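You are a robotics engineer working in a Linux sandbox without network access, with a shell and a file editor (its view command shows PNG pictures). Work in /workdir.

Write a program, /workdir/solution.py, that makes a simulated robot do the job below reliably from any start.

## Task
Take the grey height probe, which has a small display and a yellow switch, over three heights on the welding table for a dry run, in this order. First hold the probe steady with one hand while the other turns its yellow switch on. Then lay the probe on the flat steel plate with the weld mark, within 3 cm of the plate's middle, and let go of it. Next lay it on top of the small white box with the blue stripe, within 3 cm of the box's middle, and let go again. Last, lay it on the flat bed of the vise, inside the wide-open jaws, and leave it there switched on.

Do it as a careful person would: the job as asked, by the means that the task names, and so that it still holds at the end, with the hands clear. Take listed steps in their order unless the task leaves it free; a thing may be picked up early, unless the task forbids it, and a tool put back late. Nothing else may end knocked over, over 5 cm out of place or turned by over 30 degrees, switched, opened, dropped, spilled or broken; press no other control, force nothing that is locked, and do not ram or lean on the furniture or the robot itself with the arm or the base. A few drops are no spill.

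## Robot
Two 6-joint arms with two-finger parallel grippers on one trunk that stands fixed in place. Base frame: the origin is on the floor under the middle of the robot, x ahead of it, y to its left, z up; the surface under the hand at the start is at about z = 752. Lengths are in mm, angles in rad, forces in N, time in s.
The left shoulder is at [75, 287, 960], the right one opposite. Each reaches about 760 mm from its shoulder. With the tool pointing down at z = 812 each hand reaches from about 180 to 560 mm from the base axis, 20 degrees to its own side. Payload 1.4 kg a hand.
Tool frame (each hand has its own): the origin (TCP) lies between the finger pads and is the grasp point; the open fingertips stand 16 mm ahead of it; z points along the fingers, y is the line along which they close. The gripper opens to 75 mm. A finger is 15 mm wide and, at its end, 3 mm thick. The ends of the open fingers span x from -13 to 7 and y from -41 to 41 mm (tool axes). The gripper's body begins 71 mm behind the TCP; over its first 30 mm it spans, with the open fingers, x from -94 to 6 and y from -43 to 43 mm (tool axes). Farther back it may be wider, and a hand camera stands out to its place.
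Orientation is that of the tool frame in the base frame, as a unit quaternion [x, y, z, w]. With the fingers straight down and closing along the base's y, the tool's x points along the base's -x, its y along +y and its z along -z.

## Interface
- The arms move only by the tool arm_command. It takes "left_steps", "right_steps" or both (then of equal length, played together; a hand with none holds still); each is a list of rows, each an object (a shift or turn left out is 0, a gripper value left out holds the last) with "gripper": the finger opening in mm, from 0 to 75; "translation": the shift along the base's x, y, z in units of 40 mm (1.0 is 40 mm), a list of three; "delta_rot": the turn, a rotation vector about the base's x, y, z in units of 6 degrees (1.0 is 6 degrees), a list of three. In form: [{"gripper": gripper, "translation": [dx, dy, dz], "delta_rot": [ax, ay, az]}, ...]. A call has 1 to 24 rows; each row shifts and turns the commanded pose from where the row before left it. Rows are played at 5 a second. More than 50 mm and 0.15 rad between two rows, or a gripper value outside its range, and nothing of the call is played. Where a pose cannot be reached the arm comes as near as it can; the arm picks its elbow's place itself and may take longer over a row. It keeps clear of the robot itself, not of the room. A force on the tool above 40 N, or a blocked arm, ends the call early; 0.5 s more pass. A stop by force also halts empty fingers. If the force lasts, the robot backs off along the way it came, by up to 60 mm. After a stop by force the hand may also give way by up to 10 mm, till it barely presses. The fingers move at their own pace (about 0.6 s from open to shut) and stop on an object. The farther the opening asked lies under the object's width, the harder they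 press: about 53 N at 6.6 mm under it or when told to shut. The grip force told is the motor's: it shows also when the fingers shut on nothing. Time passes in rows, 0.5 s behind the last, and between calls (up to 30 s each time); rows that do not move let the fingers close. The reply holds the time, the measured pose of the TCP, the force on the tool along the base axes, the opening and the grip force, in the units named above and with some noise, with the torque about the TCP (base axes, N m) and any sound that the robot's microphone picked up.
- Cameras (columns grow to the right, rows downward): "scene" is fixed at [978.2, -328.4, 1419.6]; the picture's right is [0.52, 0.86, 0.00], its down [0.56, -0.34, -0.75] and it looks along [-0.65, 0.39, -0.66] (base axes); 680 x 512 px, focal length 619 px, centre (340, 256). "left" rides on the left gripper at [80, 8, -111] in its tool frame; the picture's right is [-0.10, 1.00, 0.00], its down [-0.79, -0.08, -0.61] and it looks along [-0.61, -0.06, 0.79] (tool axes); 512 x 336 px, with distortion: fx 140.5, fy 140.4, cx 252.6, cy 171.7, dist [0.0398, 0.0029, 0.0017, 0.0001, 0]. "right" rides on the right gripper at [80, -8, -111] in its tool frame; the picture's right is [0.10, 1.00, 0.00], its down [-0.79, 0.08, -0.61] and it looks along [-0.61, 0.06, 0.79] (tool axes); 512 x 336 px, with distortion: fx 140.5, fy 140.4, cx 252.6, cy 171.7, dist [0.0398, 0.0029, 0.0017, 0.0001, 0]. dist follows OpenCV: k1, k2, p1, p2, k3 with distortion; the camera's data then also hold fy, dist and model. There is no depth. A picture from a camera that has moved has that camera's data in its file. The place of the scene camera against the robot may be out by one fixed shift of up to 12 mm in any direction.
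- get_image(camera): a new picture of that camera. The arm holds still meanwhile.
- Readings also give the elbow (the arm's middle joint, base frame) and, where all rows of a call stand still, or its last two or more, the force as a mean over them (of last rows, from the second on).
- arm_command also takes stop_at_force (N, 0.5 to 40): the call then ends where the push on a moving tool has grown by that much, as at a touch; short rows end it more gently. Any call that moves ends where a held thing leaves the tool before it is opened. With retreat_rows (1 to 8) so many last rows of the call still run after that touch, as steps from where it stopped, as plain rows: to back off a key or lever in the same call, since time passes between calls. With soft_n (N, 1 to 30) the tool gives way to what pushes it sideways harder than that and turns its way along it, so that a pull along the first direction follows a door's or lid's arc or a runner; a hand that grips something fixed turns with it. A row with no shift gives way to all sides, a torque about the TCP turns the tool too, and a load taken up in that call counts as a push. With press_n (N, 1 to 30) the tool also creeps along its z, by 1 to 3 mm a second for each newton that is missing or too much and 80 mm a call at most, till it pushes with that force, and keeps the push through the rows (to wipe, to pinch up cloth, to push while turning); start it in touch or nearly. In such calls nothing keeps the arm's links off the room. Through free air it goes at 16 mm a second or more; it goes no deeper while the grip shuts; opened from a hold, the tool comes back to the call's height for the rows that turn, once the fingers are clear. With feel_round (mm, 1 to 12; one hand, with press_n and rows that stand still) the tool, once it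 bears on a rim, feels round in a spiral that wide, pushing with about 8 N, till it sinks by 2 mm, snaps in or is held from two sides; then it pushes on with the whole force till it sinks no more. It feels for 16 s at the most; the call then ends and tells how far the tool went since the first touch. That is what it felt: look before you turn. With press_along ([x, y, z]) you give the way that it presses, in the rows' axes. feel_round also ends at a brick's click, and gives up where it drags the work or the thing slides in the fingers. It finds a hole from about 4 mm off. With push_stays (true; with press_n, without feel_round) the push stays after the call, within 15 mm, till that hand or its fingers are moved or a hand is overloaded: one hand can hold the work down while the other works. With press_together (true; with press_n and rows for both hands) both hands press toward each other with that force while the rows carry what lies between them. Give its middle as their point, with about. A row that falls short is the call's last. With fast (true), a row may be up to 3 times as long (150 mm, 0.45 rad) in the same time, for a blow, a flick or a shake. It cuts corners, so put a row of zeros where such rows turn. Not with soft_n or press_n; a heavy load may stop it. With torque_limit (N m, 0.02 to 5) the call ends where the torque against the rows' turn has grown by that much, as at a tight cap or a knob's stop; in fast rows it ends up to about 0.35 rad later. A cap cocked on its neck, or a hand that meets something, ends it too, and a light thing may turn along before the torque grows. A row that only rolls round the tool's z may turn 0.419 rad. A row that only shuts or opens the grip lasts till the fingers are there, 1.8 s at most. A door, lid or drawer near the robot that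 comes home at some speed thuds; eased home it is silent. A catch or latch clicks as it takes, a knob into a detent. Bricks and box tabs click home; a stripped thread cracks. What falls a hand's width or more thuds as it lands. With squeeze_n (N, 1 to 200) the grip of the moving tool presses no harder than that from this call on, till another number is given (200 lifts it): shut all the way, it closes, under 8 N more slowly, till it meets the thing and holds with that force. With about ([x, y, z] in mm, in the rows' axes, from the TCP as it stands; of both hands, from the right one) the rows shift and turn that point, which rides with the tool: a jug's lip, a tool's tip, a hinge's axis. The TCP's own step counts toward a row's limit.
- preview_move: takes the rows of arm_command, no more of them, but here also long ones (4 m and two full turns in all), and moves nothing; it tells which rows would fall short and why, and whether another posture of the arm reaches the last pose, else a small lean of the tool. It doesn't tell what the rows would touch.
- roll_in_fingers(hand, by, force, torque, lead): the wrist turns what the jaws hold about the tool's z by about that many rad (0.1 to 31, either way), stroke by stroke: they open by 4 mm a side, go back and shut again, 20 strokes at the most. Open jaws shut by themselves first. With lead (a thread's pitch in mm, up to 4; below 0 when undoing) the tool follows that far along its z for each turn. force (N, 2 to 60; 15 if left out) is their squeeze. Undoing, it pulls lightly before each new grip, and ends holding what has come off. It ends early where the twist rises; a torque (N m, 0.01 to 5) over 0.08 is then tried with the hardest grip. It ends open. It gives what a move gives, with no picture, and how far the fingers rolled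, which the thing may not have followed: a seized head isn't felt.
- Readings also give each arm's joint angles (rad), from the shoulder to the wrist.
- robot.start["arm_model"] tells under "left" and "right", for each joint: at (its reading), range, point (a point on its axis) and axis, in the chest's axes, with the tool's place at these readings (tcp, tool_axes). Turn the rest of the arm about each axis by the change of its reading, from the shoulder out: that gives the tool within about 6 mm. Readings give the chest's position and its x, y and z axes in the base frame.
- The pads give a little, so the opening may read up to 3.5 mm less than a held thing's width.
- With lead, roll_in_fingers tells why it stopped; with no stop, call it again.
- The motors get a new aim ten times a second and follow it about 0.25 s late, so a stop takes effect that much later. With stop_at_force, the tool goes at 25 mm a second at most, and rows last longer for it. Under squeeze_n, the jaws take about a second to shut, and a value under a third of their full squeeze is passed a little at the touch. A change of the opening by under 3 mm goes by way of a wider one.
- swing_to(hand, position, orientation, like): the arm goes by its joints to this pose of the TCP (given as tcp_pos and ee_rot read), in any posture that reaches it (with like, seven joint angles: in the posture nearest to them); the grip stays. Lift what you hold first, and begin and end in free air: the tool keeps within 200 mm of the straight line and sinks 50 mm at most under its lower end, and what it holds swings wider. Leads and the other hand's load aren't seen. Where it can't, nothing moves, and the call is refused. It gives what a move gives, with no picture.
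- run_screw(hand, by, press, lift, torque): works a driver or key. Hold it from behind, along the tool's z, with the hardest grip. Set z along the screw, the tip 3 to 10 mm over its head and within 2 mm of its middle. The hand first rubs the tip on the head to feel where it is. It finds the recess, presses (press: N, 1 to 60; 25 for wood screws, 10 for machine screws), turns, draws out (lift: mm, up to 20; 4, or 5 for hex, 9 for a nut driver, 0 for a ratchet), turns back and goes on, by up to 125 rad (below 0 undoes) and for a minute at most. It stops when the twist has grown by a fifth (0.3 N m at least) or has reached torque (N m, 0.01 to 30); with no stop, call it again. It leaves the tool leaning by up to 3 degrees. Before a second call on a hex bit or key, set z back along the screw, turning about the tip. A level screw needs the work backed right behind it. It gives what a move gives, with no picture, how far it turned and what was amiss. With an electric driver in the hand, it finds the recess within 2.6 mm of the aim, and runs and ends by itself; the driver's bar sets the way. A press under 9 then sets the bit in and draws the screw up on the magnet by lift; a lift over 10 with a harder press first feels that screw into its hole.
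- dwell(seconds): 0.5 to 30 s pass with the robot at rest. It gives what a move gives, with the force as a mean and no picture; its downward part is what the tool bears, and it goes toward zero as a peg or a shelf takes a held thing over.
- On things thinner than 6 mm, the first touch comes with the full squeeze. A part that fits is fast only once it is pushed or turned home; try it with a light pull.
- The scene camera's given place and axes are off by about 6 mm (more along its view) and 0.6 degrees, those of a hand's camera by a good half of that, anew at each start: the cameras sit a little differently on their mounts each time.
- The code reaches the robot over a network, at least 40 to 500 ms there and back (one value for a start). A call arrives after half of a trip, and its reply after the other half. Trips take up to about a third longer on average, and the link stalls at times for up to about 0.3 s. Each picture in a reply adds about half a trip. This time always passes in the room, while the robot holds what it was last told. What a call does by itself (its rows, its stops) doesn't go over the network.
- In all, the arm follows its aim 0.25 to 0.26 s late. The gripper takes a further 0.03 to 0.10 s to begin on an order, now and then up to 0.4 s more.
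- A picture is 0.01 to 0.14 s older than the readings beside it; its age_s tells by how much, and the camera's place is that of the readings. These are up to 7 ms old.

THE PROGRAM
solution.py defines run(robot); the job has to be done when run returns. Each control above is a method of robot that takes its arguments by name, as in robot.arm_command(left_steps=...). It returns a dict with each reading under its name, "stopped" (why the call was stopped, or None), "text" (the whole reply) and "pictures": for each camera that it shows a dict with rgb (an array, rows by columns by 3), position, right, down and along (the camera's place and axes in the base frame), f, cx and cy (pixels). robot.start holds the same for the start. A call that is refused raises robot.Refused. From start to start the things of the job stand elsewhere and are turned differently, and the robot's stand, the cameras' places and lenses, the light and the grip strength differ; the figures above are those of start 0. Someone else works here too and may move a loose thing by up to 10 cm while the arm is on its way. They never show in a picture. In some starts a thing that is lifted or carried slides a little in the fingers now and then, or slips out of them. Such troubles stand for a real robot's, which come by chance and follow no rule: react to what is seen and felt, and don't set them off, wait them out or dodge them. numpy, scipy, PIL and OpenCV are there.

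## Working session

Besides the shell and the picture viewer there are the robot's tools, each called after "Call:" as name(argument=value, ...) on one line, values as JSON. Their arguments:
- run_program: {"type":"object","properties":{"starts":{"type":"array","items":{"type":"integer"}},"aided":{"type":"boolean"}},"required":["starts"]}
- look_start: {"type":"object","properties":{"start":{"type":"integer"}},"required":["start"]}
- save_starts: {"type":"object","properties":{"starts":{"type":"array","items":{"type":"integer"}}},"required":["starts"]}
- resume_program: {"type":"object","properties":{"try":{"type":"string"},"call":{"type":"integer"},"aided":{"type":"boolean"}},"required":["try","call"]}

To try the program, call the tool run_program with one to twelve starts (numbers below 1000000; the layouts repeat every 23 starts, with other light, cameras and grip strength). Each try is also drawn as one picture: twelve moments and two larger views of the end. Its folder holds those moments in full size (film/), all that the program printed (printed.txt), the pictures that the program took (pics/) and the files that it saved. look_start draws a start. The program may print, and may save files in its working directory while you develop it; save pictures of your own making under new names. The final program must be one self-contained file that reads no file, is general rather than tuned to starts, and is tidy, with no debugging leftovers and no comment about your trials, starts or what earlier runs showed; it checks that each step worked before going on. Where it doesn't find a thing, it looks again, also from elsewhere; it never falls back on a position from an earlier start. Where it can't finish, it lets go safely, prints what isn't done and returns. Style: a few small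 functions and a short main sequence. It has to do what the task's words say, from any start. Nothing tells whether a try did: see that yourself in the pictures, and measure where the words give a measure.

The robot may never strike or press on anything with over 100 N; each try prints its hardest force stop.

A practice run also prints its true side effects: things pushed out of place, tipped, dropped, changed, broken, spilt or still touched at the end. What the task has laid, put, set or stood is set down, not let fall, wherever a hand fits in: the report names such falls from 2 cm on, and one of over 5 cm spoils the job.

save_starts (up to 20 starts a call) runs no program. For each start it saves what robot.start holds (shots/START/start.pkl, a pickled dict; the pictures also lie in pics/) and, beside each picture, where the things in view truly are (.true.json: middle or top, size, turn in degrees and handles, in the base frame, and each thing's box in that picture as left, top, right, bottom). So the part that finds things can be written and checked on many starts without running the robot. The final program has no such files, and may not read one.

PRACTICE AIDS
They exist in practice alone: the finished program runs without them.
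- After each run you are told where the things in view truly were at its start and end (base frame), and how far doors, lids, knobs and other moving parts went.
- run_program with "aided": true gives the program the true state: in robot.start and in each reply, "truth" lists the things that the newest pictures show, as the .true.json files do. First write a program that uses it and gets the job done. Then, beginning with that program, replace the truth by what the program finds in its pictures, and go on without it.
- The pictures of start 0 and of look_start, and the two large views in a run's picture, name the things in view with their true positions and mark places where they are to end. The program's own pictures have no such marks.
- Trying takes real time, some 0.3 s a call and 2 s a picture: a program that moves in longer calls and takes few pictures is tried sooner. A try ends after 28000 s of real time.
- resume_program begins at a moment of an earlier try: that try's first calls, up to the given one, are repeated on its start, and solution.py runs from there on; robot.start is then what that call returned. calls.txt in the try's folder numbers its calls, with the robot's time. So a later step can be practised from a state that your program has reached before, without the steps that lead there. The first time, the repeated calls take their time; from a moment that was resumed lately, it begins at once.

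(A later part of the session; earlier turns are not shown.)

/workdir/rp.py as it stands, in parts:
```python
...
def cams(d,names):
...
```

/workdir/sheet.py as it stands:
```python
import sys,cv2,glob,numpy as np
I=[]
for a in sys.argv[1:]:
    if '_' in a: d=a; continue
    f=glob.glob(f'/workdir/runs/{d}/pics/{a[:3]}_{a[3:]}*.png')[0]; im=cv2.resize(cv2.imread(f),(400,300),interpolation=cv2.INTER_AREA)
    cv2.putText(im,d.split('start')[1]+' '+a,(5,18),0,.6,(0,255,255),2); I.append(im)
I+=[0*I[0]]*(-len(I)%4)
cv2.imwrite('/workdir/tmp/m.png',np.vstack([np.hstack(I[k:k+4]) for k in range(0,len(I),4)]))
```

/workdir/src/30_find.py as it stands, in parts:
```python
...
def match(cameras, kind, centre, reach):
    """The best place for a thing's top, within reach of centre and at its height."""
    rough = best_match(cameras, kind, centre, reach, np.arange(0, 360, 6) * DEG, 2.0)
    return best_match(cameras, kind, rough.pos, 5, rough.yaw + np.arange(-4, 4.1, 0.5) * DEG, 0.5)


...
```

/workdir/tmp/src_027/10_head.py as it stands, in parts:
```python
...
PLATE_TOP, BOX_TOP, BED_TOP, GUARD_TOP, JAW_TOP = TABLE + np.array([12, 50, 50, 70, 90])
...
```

Call:
run_program(starts=[136,137,138,139,140,141])

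```text
start 136: the program ran to its end; ended at 654 s after 305 calls; force stops 0; side effects: none; picture: runs/030_start136/film.png
truly, at the start (base frame, mm): laser height probe middle [486.0, -20.0, 767.0], turned 0.0 degrees; probe switch middle [431.0, -20.0, 789.0], turned to -0.0 degrees (shut 0.0, open 60.0); weld test plate middle [263.0, -260.0, 758.0], turned -164.0 degrees; nozzle box middle [421.0, -354.0, 777.0], turned 144.0 degrees; vise bed top [595.0, -210.0, 802.0], turned -90.0 degrees; CLEAR key middle [486.0, 451.0, 812.0], slid to -0.0 (shut 0.0, open 2.0); GAS key middle [503.0, 429.0, 812.0], slid to -0.0 (shut 0.0, open 2.0); HOLD key middle [521.0, 406.0, 812.0], slid to -0.0 (shut 0.0, open 2.0); RUN key middle [538.0, 384.0, 812.0], slid to -0.0 (shut 0.0, open 2.0); pendant enabling button middle [555.0, 295.0, 796.0], slid to -0.0 (shut 0.0, open 3.0); HOME key middle [509.0, 469.0, 812.0], slid to -0.0 (shut 0.0, open 2.0); DEL key middle [526.0, 447.0, 812.0], slid to -0.0 (shut 0.0, open 2.0); REC key middle [544.0, 424.0, 812.0], slid to -0.0 (shut 0.0, open 2.0); SPEED key middle [561.0, 402.0, 812.0], slid to -0.0 (shut 0.0, open 2.0); vise jaw middle [595.0, -304.0, 822.0], slid to 30.0 (shut -70.0, open 36.0); pendant stop button middle [610.0, 271.0, 836.0], slid to 0.0 (shut 0.0, open 6.0)
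truly, at the end (base frame, mm): laser height probe middle [600.0, -224.0, 817.0], turned 180.0 degrees; probe switch middle [656.0, -224.0, 839.0], turned to 60.0 degrees (shut 0.0, open 60.0); weld test plate middle [263.0, -260.0, 758.0], turned -164.0 degrees; nozzle box middle [421.0, -354.0, 777.0], turned 144.0 degrees; vise bed top [595.0, -210.0, 802.0], turned -90.0 degrees; CLEAR key middle [486.0, 451.0, 812.0], slid to -0.0 (shut 0.0, open 2.0); GAS key middle [503.0, 429.0, 812.0], slid to -0.0 (shut 0.0, open 2.0); HOLD key middle [521.0, 406.0, 812.0], slid to -0.0 (shut 0.0, open 2.0); HOME key middle [509.0, 469.0, 812.0], slid to -0.0 (shut 0.0, open 2.0); DEL key middle [526.0, 447.0, 812.0], slid to -0.0 (shut 0.0, open 2.0); RUN key middle [538.0, 384.0, 812.0], slid to -0.0 (shut 0.0, open 2.0); clear spatter guard middle [522.0, -438.0, 787.0], turned -96.0 degrees; REC key middle [544.0, 424.0, 812.0], slid to -0.0 (shut 0.0, open 2.0); Z plus key middle [532.0, 487.0, 812.0], slid to -0.0 (shut 0.0, open 2.0); SPEED key middle [561.0, 402.0, 812.0], slid to -0.0 (shut 0.0, open 2.0); Y plus key middle [549.0, 464.0, 812.0], slid to -0.0 (shut 0.0, open 2.0)
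truly, parts that move: probe switch turns from 0 (shut) to 60 (open) degrees: -0 at the start, -0 to 60 on the way, 60 at the end; CLEAR key slides from 0 (shut) to 2 (open) mm: -0 at the start, -0 to -0 on the way, -0 at the end; GAS key slides from 0 (shut) to 2 (open) mm: -0 at the start, -0 to -0 on the way, -0 at the end; HOLD key slides from 0 (shut) to 2 (open) mm: -0 at the start, -0 to -0 on the way, -0 at the end; RUN key slides from 0 (shut) to 2 (open) mm: -0 at the start, -0 to -0 on the way, -0 at the end; pendant enabling button slides from 0 (shut) to 3 (open) mm: -0 at the start, -0 to -0 on the way, -0 at the end; HOME key slides from 0 (shut) to 2 (open) mm: -0 at the start, -0 to -0 on the way, -0 at the end; DEL key slides from 0 (shut) to 2 (open) mm: -0 at the start, -0 to -0 on the way, -0 at the end

start 137: the program ran to its end; ended at 553 s after 276 calls; force stops 0; side effects: none; picture: runs/030_start137/film.png
truly, at the start (base frame, mm): laser height probe middle [705.0, 37.0, 767.0], turned 0.0 degrees; probe switch middle [649.0, 37.0, 789.0], turned to -0.0 degrees (shut 0.0, open 60.0); weld test plate middle [356.0, -83.0, 758.0], turned 20.0 degrees; nozzle box middle [397.0, -268.0, 777.0], turned -127.0 degrees; vise bed top [645.0, -139.0, 802.0], turned -90.0 degrees; GAS key middle [553.0, 479.0, 812.0], slid to -0.0 (shut 0.0, open 2.0); CLEAR key middle [536.0, 501.0, 812.0], slid to -0.0 (shut 0.0, open 2.0); HOLD key middle [571.0, 456.0, 812.0], slid to -0.0 (shut 0.0, open 2.0); RUN key middle [588.0, 434.0, 812.0], slid to -0.0 (shut 0.0, open 2.0); pendant enabling button middle [605.0, 345.0, 796.0], slid to -0.0 (shut 0.0, open 3.0); DEL key middle [576.0, 497.0, 812.0], slid to -0.0 (shut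 0.0, open 2.0); HOME key middle [559.0, 519.0, 812.0], slid to -0.0 (shut 0.0, open 2.0); REC key middle [594.0, 474.0, 812.0], slid to -0.0 (shut 0.0, open 2.0); SPEED key middle [611.0, 452.0, 812.0], slid to -0.0 (shut 0.0, open 2.0); pendant stop button middle [661.0, 321.0, 836.0], slid to 0.0 (shut 0.0, open 6.0); vise jaw middle [645.0, -233.0, 822.0], slid to 30.0 (shut -70.0, open 36.0)
truly, at the end (base frame, mm): laser height probe middle [657.0, -147.0, 817.0], turned 0.0 degrees; probe switch middle [601.0, -147.0, 839.0], turned to 60.0 degrees (shut 0.0, open 60.0); weld test plate middle [356.0, -83.0, 758.0], turned 20.0 degrees; nozzle box middle [397.0, -268.0, 777.0], turned -127.0 degrees; vise bed top [645.0, -139.0, 802.0], turned -90.0 degrees; CLEAR key middle [536.0, 501.0, 812.0], slid to -0.0 (shut 0.0, open 2.0); GAS key middle [553.0, 479.0, 812.0], slid to -0.0 (shut 0.0, open 2.0); HOLD key middle [571.0, 456.0, 812.0], slid to -0.0 (shut 0.0, open 2.0); clear spatter guard middle [572.0, -367.0, 787.0], turned -96.0 degrees; HOME key middle [559.0, 519.0, 812.0], slid to -0.0 (shut 0.0, open 2.0); RUN key middle [588.0, 434.0, 812.0], slid to -0.0 (shut 0.0, open 2.0); DEL key middle [576.0, 497.0, 812.0], slid to -0.0 (shut 0.0, open 2.0); REC key middle [594.0, 474.0, 812.0], slid to -0.0 (shut 0.0, open 2.0); pendant enabling button middle [605.0, 345.0, 796.0], slid to -0.0 (shut 0.0, open 3.0); SPEED key middle [611.0, 452.0, 812.0], slid to -0.0 (shut 0.0, open 2.0); Z plus key middle [582.0, 537.0, 812.0], slid to -0.0 (shut 0.0, open 2.0)
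truly, parts that move: probe switch turns from 0 (shut) to 60 (open) degrees: -0 at the start, -0 to 60 on the way, 60 at the end; GAS key slides from 0 (shut) to 2 (open) mm: -0 at the start, -0 to -0 on the way, -0 at the end; CLEAR key slides from 0 (shut) to 2 (open) mm: -0 at the start, -0 to -0 on the way, -0 at the end; HOLD key slides from 0 (shut) to 2 (open) mm: -0 at the start, -0 to -0 on the way, -0 at the end; RUN key slides from 0 (shut) to 2 (open) mm: -0 at the start, -0 to -0 on the way, -0 at the end; pendant enabling button slides from 0 (shut) to 3 (open) mm: -0 at the start, -0 to -0 on the way, -0 at the end; DEL key slides from 0 (shut) to 2 (open) mm: -0 at the start, -0 to -0 on the way, -0 at the end; HOME key slides from 0 (shut) to 2 (open) mm: -0 at the start, -0 to -0 on the way, -0 at the end

start 138: the program ran to its end; ended at 615 s after 284 calls; force stops 0; side effects: none; picture: runs/030_start138/film.png
truly, at the start (base frame, mm): laser height probe middle [643.0, 39.0, 767.0], turned 0.0 degrees; probe switch middle [587.0, 39.0, 789.0], turned to -0.0 degrees (shut 0.0, open 60.0); weld test plate middle [363.0, 63.0, 758.0], turned -136.0 degrees; nozzle box middle [341.0, -147.0, 777.0], turned -84.0 degrees; vise bed top [645.0, -75.0, 802.0], turned -90.0 degrees; pendant enabling button middle [605.0, 345.0, 796.0], slid to -0.0 (shut 0.0, open 3.0); pendant stop button middle [661.0, 321.0, 836.0], slid to 0.0 (shut 0.0, open 6.0); clear spatter guard middle [572.0, -303.0, 787.0], turned -96.0 degrees; vise jaw middle [645.0, -169.0, 822.0], slid to 30.0 (shut -70.0, open 36.0); RUN key middle [588.0, 434.0, 812.0], slid to -0.0 (shut 0.0, open 2.0)
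truly, at the end (base frame, mm): laser height probe middle [656.0, -86.0, 817.0], turned -180.0 degrees; probe switch middle [712.0, -86.0, 839.0], turned to 60.0 degrees (shut 0.0, open 60.0); weld test plate middle [363.0, 63.0, 758.0], turned -136.0 degrees; nozzle box middle [341.0, -147.0, 777.0], turned -83.0 degrees; vise bed top [645.0, -75.0, 802.0], turned -90.0 degrees; CLEAR key middle [536.0, 501.0, 812.0], slid to -0.0 (shut 0.0, open 2.0); GAS key middle [553.0, 479.0, 812.0], slid to -0.0 (shut 0.0, open 2.0); HOLD key middle [571.0, 456.0, 812.0], slid to -0.0 (shut 0.0, open 2.0); HOME key middle [559.0, 519.0, 812.0], slid to -0.0 (shut 0.0, open 2.0); RUN key middle [588.0, 434.0, 812.0], slid to -0.0 (shut 0.0, open 2.0); clear spatter guard middle [572.0, -303.0, 787.0], turned -96.0 degrees; DEL key middle [576.0, 497.0, 812.0], slid to -0.0 (shut 0.0, open 2.0); REC key middle [594.0, 474.0, 812.0], slid to -0.0 (shut 0.0, open 2.0); pendant enabling button middle [605.0, 345.0, 796.0], slid to -0.0 (shut 0.0, open 3.0); SPEED key middle [611.0, 452.0, 812.0], slid to -0.0 (shut 0.0, open 2.0); Z plus key middle [582.0, 537.0, 812.0], slid to -0.0 (shut 0.0, open 2.0)
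truly, parts that move: probe switch turns from 0 (shut) to 60 (open) degrees: -0 at the start, -0 to 60 on the way, 60 at the end; pendant enabling button slides from 0 (shut) to 3 (open) mm: -0 at the start, -0 to -0 on the way, -0 at the end; pendant stop button slides from 0 (shut) to 6 (open) mm: 0 at the start, 0 to 0 on the way, 0 at the end; vise jaw slides from -70 (shut) to 36 (open) mm: 30 at the start, 30 to 30 on the way, 30 at the end; RUN key slides from 0 (shut) to 2 (open) mm: -0 at the start, -0 to -0 on the way, -0 at the end; HOLD key slides from 0 (shut) to 2 (open) mm: -0 at the start, -0 to -0 on the way, -0 at the end; GAS key slides from 0 (shut) to 2 (open) mm: -0 at the start, -0 to -0 on the way, -0 at the end; SPEED key slides from 0 (shut) to 2 (open) mm: -0 at the start, -0 to -0 on the way, -0 at the end

start 139: the program ran to its end; ended at 626 s after 303 calls; force stops 0; side effects: none; picture: runs/030_start139/film.png
truly, at the start (base frame, mm): laser height probe middle [679.0, 80.0, 767.0], turned 0.0 degrees; probe switch middle [623.0, 80.0, 789.0], turned to -0.0 degrees (shut 0.0, open 60.0); weld test plate middle [287.0, 16.0, 758.0], turned -166.0 degrees; nozzle box middle [425.0, -220.0, 777.0], turned -68.0 degrees; vise bed top [649.0, -41.0, 802.0], turned -90.0 degrees; CLEAR key middle [436.0, 451.0, 812.0], slid to -0.0 (shut 0.0, open 2.0); GAS key middle [453.0, 429.0, 812.0], slid to -0.0 (shut 0.0, open 2.0); HOME key middle [459.0, 469.0, 812.0], slid to -0.0 (shut 0.0, open 2.0); DEL key middle [476.0, 447.0, 812.0], slid to -0.0 (shut 0.0, open 2.0); HOLD key middle [471.0, 406.0, 812.0], slid to -0.0 (shut 0.0, open 2.0); Z plus key middle [482.0, 487.0, 812.0], slid to -0.0 (shut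 0.0, open 2.0); REC key middle [494.0, 424.0, 812.0], slid to -0.0 (shut 0.0, open 2.0); Y plus key middle [499.0, 464.0, 812.0], slid to -0.0 (shut 0.0, open 2.0); RUN key middle [488.0, 384.0, 812.0], slid to -0.0 (shut 0.0, open 2.0); Z minus key middle [504.0, 505.0, 812.0], slid to -0.0 (shut 0.0, open 2.0); X plus key middle [517.0, 442.0, 812.0], slid to -0.0 (shut 0.0, open 2.0)
truly, at the end (base frame, mm): laser height probe middle [667.0, -49.0, 817.0], turned 3.0 degrees; probe switch middle [612.0, -52.0, 839.0], turned to 60.0 degrees (shut 0.0, open 60.0); weld test plate middle [287.0, 16.0, 758.0], turned -166.0 degrees; nozzle box middle [425.0, -220.0, 777.0], turned -68.0 degrees; vise bed top [649.0, -41.0, 802.0], turned -90.0 degrees; CLEAR key middle [436.0, 451.0, 812.0], slid to -0.0 (shut 0.0, open 2.0); GAS key middle [453.0, 429.0, 812.0], slid to -0.0 (shut 0.0, open 2.0); HOLD key middle [471.0, 406.0, 812.0], slid to -0.0 (shut 0.0, open 2.0); HOME key middle [459.0, 469.0, 812.0], slid to -0.0 (shut 0.0, open 2.0); DEL key middle [476.0, 447.0, 812.0], slid to -0.0 (shut 0.0, open 2.0); RUN key middle [488.0, 384.0, 812.0], slid to -0.0 (shut 0.0, open 2.0); REC key middle [494.0, 424.0, 812.0], slid to -0.0 (shut 0.0, open 2.0); Z plus key middle [482.0, 487.0, 812.0], slid to -0.0 (shut 0.0, open 2.0); SPEED key middle [511.0, 402.0, 812.0], slid to -0.0 (shut 0.0, open 2.0); Y plus key middle [499.0, 464.0, 812.0], slid to -0.0 (shut 0.0, open 2.0); X plus key middle [517.0, 442.0, 812.0], slid to -0.0 (shut 0.0, open 2.0)
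truly, parts that move: probe switch turns from 0 (shut) to 60 (open) degrees: -0 at the start, -0 to 60 on the way, 60 at the end; CLEAR key slides from 0 (shut) to 2 (open) mm: -0 at the start, -0 to -0 on the way, -0 at the end; GAS key slides from 0 (shut) to 2 (open) mm: -0 at the start, -0 to -0 on the way, -0 at the end; HOME key slides from 0 (shut) to 2 (open) mm: -0 at the start, -0 to -0 on the way, -0 at the end; DEL key slides from 0 (shut) to 2 (open) mm: -0 at the start, -0 to -0 on the way, -0 at the end; HOLD key slides from 0 (shut) to 2 (open) mm: -0 at the start, -0 to -0 on the way, -0 at the end; Z plus key slides from 0 (shut) to 2 (open) mm: -0 at the start, -0 to -0 on the way, -0 at the end; REC key slides from 0 (shut) to 2 (open) mm: -0 at the start, -0 to -0 on the way, -0 at the end

start 140: the program ran to its end; ended at 581 s after 285 calls; force stops 0; side effects: none; picture: runs/030_start140/film.png
truly, at the start (base frame, mm): laser height probe middle [542.0, 196.0, 767.0], turned 0.0 degrees; probe switch middle [486.0, 196.0, 789.0], turned to -0.0 degrees (shut 0.0, open 60.0); weld test plate middle [262.0, 10.0, 758.0], turned 32.0 degrees; nozzle box middle [261.0, -184.0, 777.0], turned 131.0 degrees; vise bed top [492.0, 9.0, 802.0], turned -90.0 degrees; vise jaw middle [492.0, -85.0, 822.0], slid to 30.0 (shut -70.0, open 36.0); clear spatter guard middle [419.0, -219.0, 787.0], turned -96.0 degrees; CLEAR key middle [486.0, 501.0, 812.0], slid to -0.0 (shut 0.0, open 2.0); machine vise middle [492.0, -49.0, 798.0], turned -90.0 degrees; GAS key middle [503.0, 479.0, 812.0], slid to -0.0 (shut 0.0, open 2.0); HOME key middle [509.0, 519.0, 812.0], slid to -0.0 (shut 0.0, open 2.0); vise screw middle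 [492.0, -263.0, 821.0], turned to 2700.0 degrees (shut 0.0, open 360.0); HOLD key middle [521.0, 456.0, 812.0], slid to -0.0 (shut 0.0, open 2.0); DEL key middle [526.0, 497.0, 812.0], slid to -0.0 (shut 0.0, open 2.0); Z plus key middle [532.0, 537.0, 812.0], slid to -0.0 (shut 0.0, open 2.0); REC key middle [544.0, 474.0, 812.0], slid to -0.0 (shut 0.0, open 2.0)
truly, at the end (base frame, mm): laser height probe middle [494.0, -4.0, 817.0], turned 0.0 degrees; probe switch middle [439.0, -5.0, 839.0], turned to 60.0 degrees (shut 0.0, open 60.0); weld test plate middle [262.0, 10.0, 758.0], turned 32.0 degrees; nozzle box middle [261.0, -184.0, 777.0], turned 131.0 degrees; vise bed top [492.0, 9.0, 802.0], turned -90.0 degrees; clear spatter guard middle [419.0, -219.0, 787.0], turned -96.0 degrees; vise screw middle [492.0, -263.0, 821.0], turned to 2700.0 degrees (shut 0.0, open 360.0); CLEAR key middle [486.0, 501.0, 812.0], slid to -0.0 (shut 0.0, open 2.0); GAS key middle [503.0, 479.0, 812.0], slid to -0.0 (shut 0.0, open 2.0); HOLD key middle [521.0, 456.0, 812.0], slid to -0.0 (shut 0.0, open 2.0); RUN key middle [538.0, 434.0, 812.0], slid to -0.0 (shut 0.0, open 2.0); HOME key middle [509.0, 519.0, 812.0], slid to -0.0 (shut 0.0, open 2.0); DEL key middle [526.0, 497.0, 812.0], slid to -0.0 (shut 0.0, open 2.0); REC key middle [544.0, 474.0, 812.0], slid to -0.0 (shut 0.0, open 2.0); pendant enabling button middle [555.0, 345.0, 796.0], slid to -0.0 (shut 0.0, open 3.0); SPEED key middle [561.0, 452.0, 812.0], slid to -0.0 (shut 0.0, open 2.0)
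truly, parts that move: probe switch turns from 0 (shut) to 60 (open) degrees: -0 at the start, -0 to 60 on the way, 60 at the end; vise jaw slides from -70 (shut) to 36 (open) mm: 30 at the start, 30 to 30 on the way, 30 at the end; CLEAR key slides from 0 (shut) to 2 (open) mm: -0 at the start, -0 to -0 on the way, -0 at the end; GAS key slides from 0 (shut) to 2 (open) mm: -0 at the start, -0 to -0 on the way, -0 at the end; HOME key slides from 0 (shut) to 2 (open) mm: -0 at the start, -0 to -0 on the way, -0 at the end; vise screw turns from 0 (shut) to 360 (open) degrees: 2700 at the start, 2700 to 2700 on the way, 2700 at the end; HOLD key slides from 0 (shut) to 2 (open) mm: -0 at the start, -0 to -0 on the way, -0 at the end; DEL key slides from 0 (shut) to 2 (open) mm: -0 at the start, -0 to -0 on the way, -0 at the end

start 141: the program ran to its end; ended at 541 s after 281 calls; force stops 0; side effects: none; picture: runs/030_start141/film.png
truly, at the start (base frame, mm): laser height probe middle [485.0, 226.0, 767.0], turned 0.0 degrees; probe switch middle [430.0, 226.0, 789.0], turned to -0.0 degrees (shut 0.0, open 60.0); weld test plate middle [380.0, 114.0, 758.0], turned 163.0 degrees; nozzle box middle [372.0, -217.0, 777.0], turned -35.0 degrees; vise bed top [603.0, 9.0, 802.0], turned -90.0 degrees; clear spatter guard middle [530.0, -219.0, 787.0], turned -96.0 degrees; vise screw middle [603.0, -263.0, 821.0], turned to 2700.0 degrees (shut 0.0, open 360.0); vise jaw middle [603.0, -85.0, 822.0], slid to 30.0 (shut -70.0, open 36.0); machine vise middle [603.0, -49.0, 798.0], turned -90.0 degrees; CLEAR key middle [586.0, 501.0, 812.0], slid to -0.0 (shut 0.0, open 2.0); GAS key middle [603.0, 479.0, 812.0], slid to -0.0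 (shut 0.0, open 2.0); HOME key middle [609.0, 519.0, 812.0], slid to -0.0 (shut 0.0, open 2.0)
truly, at the end (base frame, mm): laser height probe middle [613.0, -9.0, 817.0], turned 179.0 degrees; probe switch middle [668.0, -10.0, 839.0], turned to 60.0 degrees (shut 0.0, open 60.0); weld test plate middle [380.0, 114.0, 758.0], turned 163.0 degrees; nozzle box middle [372.0, -217.0, 777.0], turned -35.0 degrees; vise bed top [603.0, 9.0, 802.0], turned -90.0 degrees; clear spatter guard middle [530.0, -219.0, 787.0], turned -96.0 degrees; CLEAR key middle [586.0, 501.0, 812.0], slid to -0.0 (shut 0.0, open 2.0); GAS key middle [603.0, 479.0, 812.0], slid to -0.0 (shut 0.0, open 2.0); vise screw middle [603.0, -263.0, 821.0], turned to 2700.0 degrees (shut 0.0, open 360.0); HOLD key middle [621.0, 456.0, 812.0], slid to -0.0 (shut 0.0, open 2.0); HOME key middle [609.0, 519.0, 812.0], slid to -0.0 (shut 0.0, open 2.0); RUN key middle [638.0, 434.0, 812.0], slid to -0.0 (shut 0.0, open 2.0); DEL key middle [626.0, 497.0, 812.0], slid to -0.0 (shut 0.0, open 2.0); REC key middle [644.0, 474.0, 812.0], slid to -0.0 (shut 0.0, open 2.0); pendant enabling button middle [655.0, 345.0, 796.0], slid to -0.0 (shut 0.0, open 3.0); SPEED key middle [661.0, 452.0, 812.0], slid to -0.0 (shut 0.0, open 2.0)
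truly, parts that move: probe switch turns from 0 (shut) to 60 (open) degrees: -0 at the start, -0 to 60 on the way, 60 at the end; vise screw turns from 0 (shut) to 360 (open) degrees: 2700 at the start, 2700 to 2700 on the way, 2700 at the end; vise jaw slides from -70 (shut) to 36 (open) mm: 30 at the start, 30 to 30 on the way, 30 at the end; CLEAR key slides from 0 (shut) to 2 (open) mm: -0 at the start, -0 to -0 on the way, -0 at the end; GAS key slides from 0 (shut) to 2 (open) mm: -0 at the start, -0 to -0 on the way, -0 at the end; HOME key slides from 0 (shut) to 2 (open) mm: -0 at the start, -0 to -0 on the way, -0 at the end; pendant enabling button slides from 0 (shut) to 3 (open) mm: -0 at the start, -0 to -0 on the way, -0 at the end; pendant stop button slides from 0 (shut) to 6 (open) mm: 0 at the start, 0 to 0 on the way, 0 at the end
```

```bash
cd /workdir && cat runs/030*/printed.txt; OMP_NUM_THREADS=1 timeout 560 python3 chk.py 030
```

```text
030_start136  033:table 486,-20 | 075:table 488,-23 | 132:table 354,112 | 182:table 354,113 ON | 208:? | 241:plate off 2 ON | 286:box off 5 ON | 337:end 600,-223 ON
030_start137  031:table 705,38 | 097:table 499,-39 | 151:table 501,-37 ON | 209:plate off 2 ON | 257:box off 4 ON | 305:end 657,-146 ON
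030_start138  032:table 642,40 | 098:table 482,-158 | 156:table 479,-153 ON | 219:plate off 2 ON | 265:box off 9 ON | 313:end 656,-86 ON
030_start139  031:table 679,81 | 071:table 575,151 | 128:table 385,243 | 180:table 384,244 ON | 232:plate off 4 ON | 282:box off 4 ON | 330:end 667,-48 ON
030_start140  030:table 541,197 | 090:table 375,241 | 143:table 375,242 ON | 162:table 364,187 ON | 219:plate off 5 ON | [box moved 65] | 265:table 196,-223 ON | [box moved 65] | 311:end 494,-3 ON
030_start141  032:table 485,226 | 097:table 428,-10 | 151:table 430,-11 ON | 212:plate off 2 ON | 262:box off 3 ON | 310:end 612,-9 ON
```

View /workdir/tmp/chk.png

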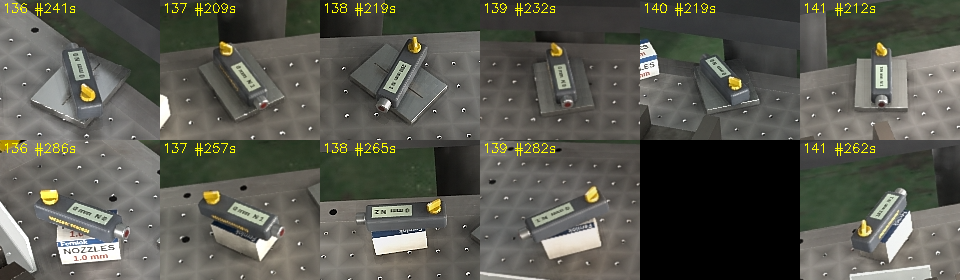

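```bash
cd /workdir && for s in 136 139; do ls runs/030_start$s/pics/*.png | sed 's/.*\///; s/.png//' | sed -n 15,26p | tr '\n' ' '; echo; done; ls runs/030_start140/pics/*.png | sed 's/.*\///; s/.png//' | sed -n 30,42p | tr '\n' ' '; cat > tmp/q.py <<'E'
import sys; sys.path.insert(0,'/workdir')
from rp import *
a,b=cams('030_start140',['219s','265s'])
P=match([b],'probe',np.r_[261,-184,BOX_TOP+30],40); print(P,'off true middle',np.hypot(*(P.pos[:2]-[261,-184])))
E
OMP_NUM_THREADS=1 python3 tmp/q.py
```

```text
033_scene 034_scene 040_scene 041_left 069_left 073_right 075_scene 076_scene 081_scene 082_left 095_scene 096_left 
031_scene 032_scene 038_scene 039_left 064_left 068_right 071_scene 072_scene 077_scene 078_left 093_scene 094_left 
141_right 143_scene 144_scene 147_scene 148_left 157_left 160_right 162_scene 167_scene 168_left 178_scene 179_left 181_scene Thing(pos=array([ 261.8, -185.3,  832. ]), yaw=np.float64(2.0420352248333646), score=np.float64(0.8571864577300818)) off true middle 1.5009133654181448
```

```bash
cd /workdir && python3 sheet.py 030_start136 033s 041l 069l 075s 030_start139 031s 039l 064l 071s 030_start140 143s 147s 148l 265s; sed -n 26,66p runs/030_start136/calls.txt | tr '\n' ';' | sed 's/ s arm_command//g'; echo; sed -n 26,62p runs/030_start139/calls.txt | tr '\n' ';' | sed 's/ s arm_command//g'
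```

```text
26 99.5;27 105.8;28 111.1;29 111.4 s get_image;30 112.2 s get_image;31 114.0;32 115.0;33 116.0;34 117.0;35 118.0;36 119.2;37 120.3;38 121.3;39 122.3;40 123.9;41 124.9;42 126.0;43 127.0;44 128.8;45 130.4;46 131.4;47 132.4;48 133.5;49 134.5;50 140.8;51 145.9;52 150.0;53 150.3 s get_image;54 154.6;55 158.6;56 158.9 s get_image;57 163.2;58 163.5 s get_image;59 171.2 s get_image;60 179.7;61 185.9;62 189.2;63 189.5 s get_image;64 190.3 s get_image;65 191.9;66 192.9;
26 95.8;27 101.9;28 106.8;29 107.0 s get_image;30 107.6 s get_image;31 108.9;32 109.8;33 110.7;34 111.6;35 112.5;36 113.4;37 114.9;38 115.8;39 116.9;40 117.8;41 124.1;42 126.5;43 128.0;44 128.8;45 129.7;46 130.6;47 131.5;48 137.6;49 138.9;50 142.3;51 142.5 s get_image;52 146.4;53 150.3;54 150.5 s get_image;55 154.8;56 154.9 s get_image;57 185.2 s get_image;58 193.7;59 199.7;60 203.0;61 203.2 s get_image;62 203.8 s get_image;
```

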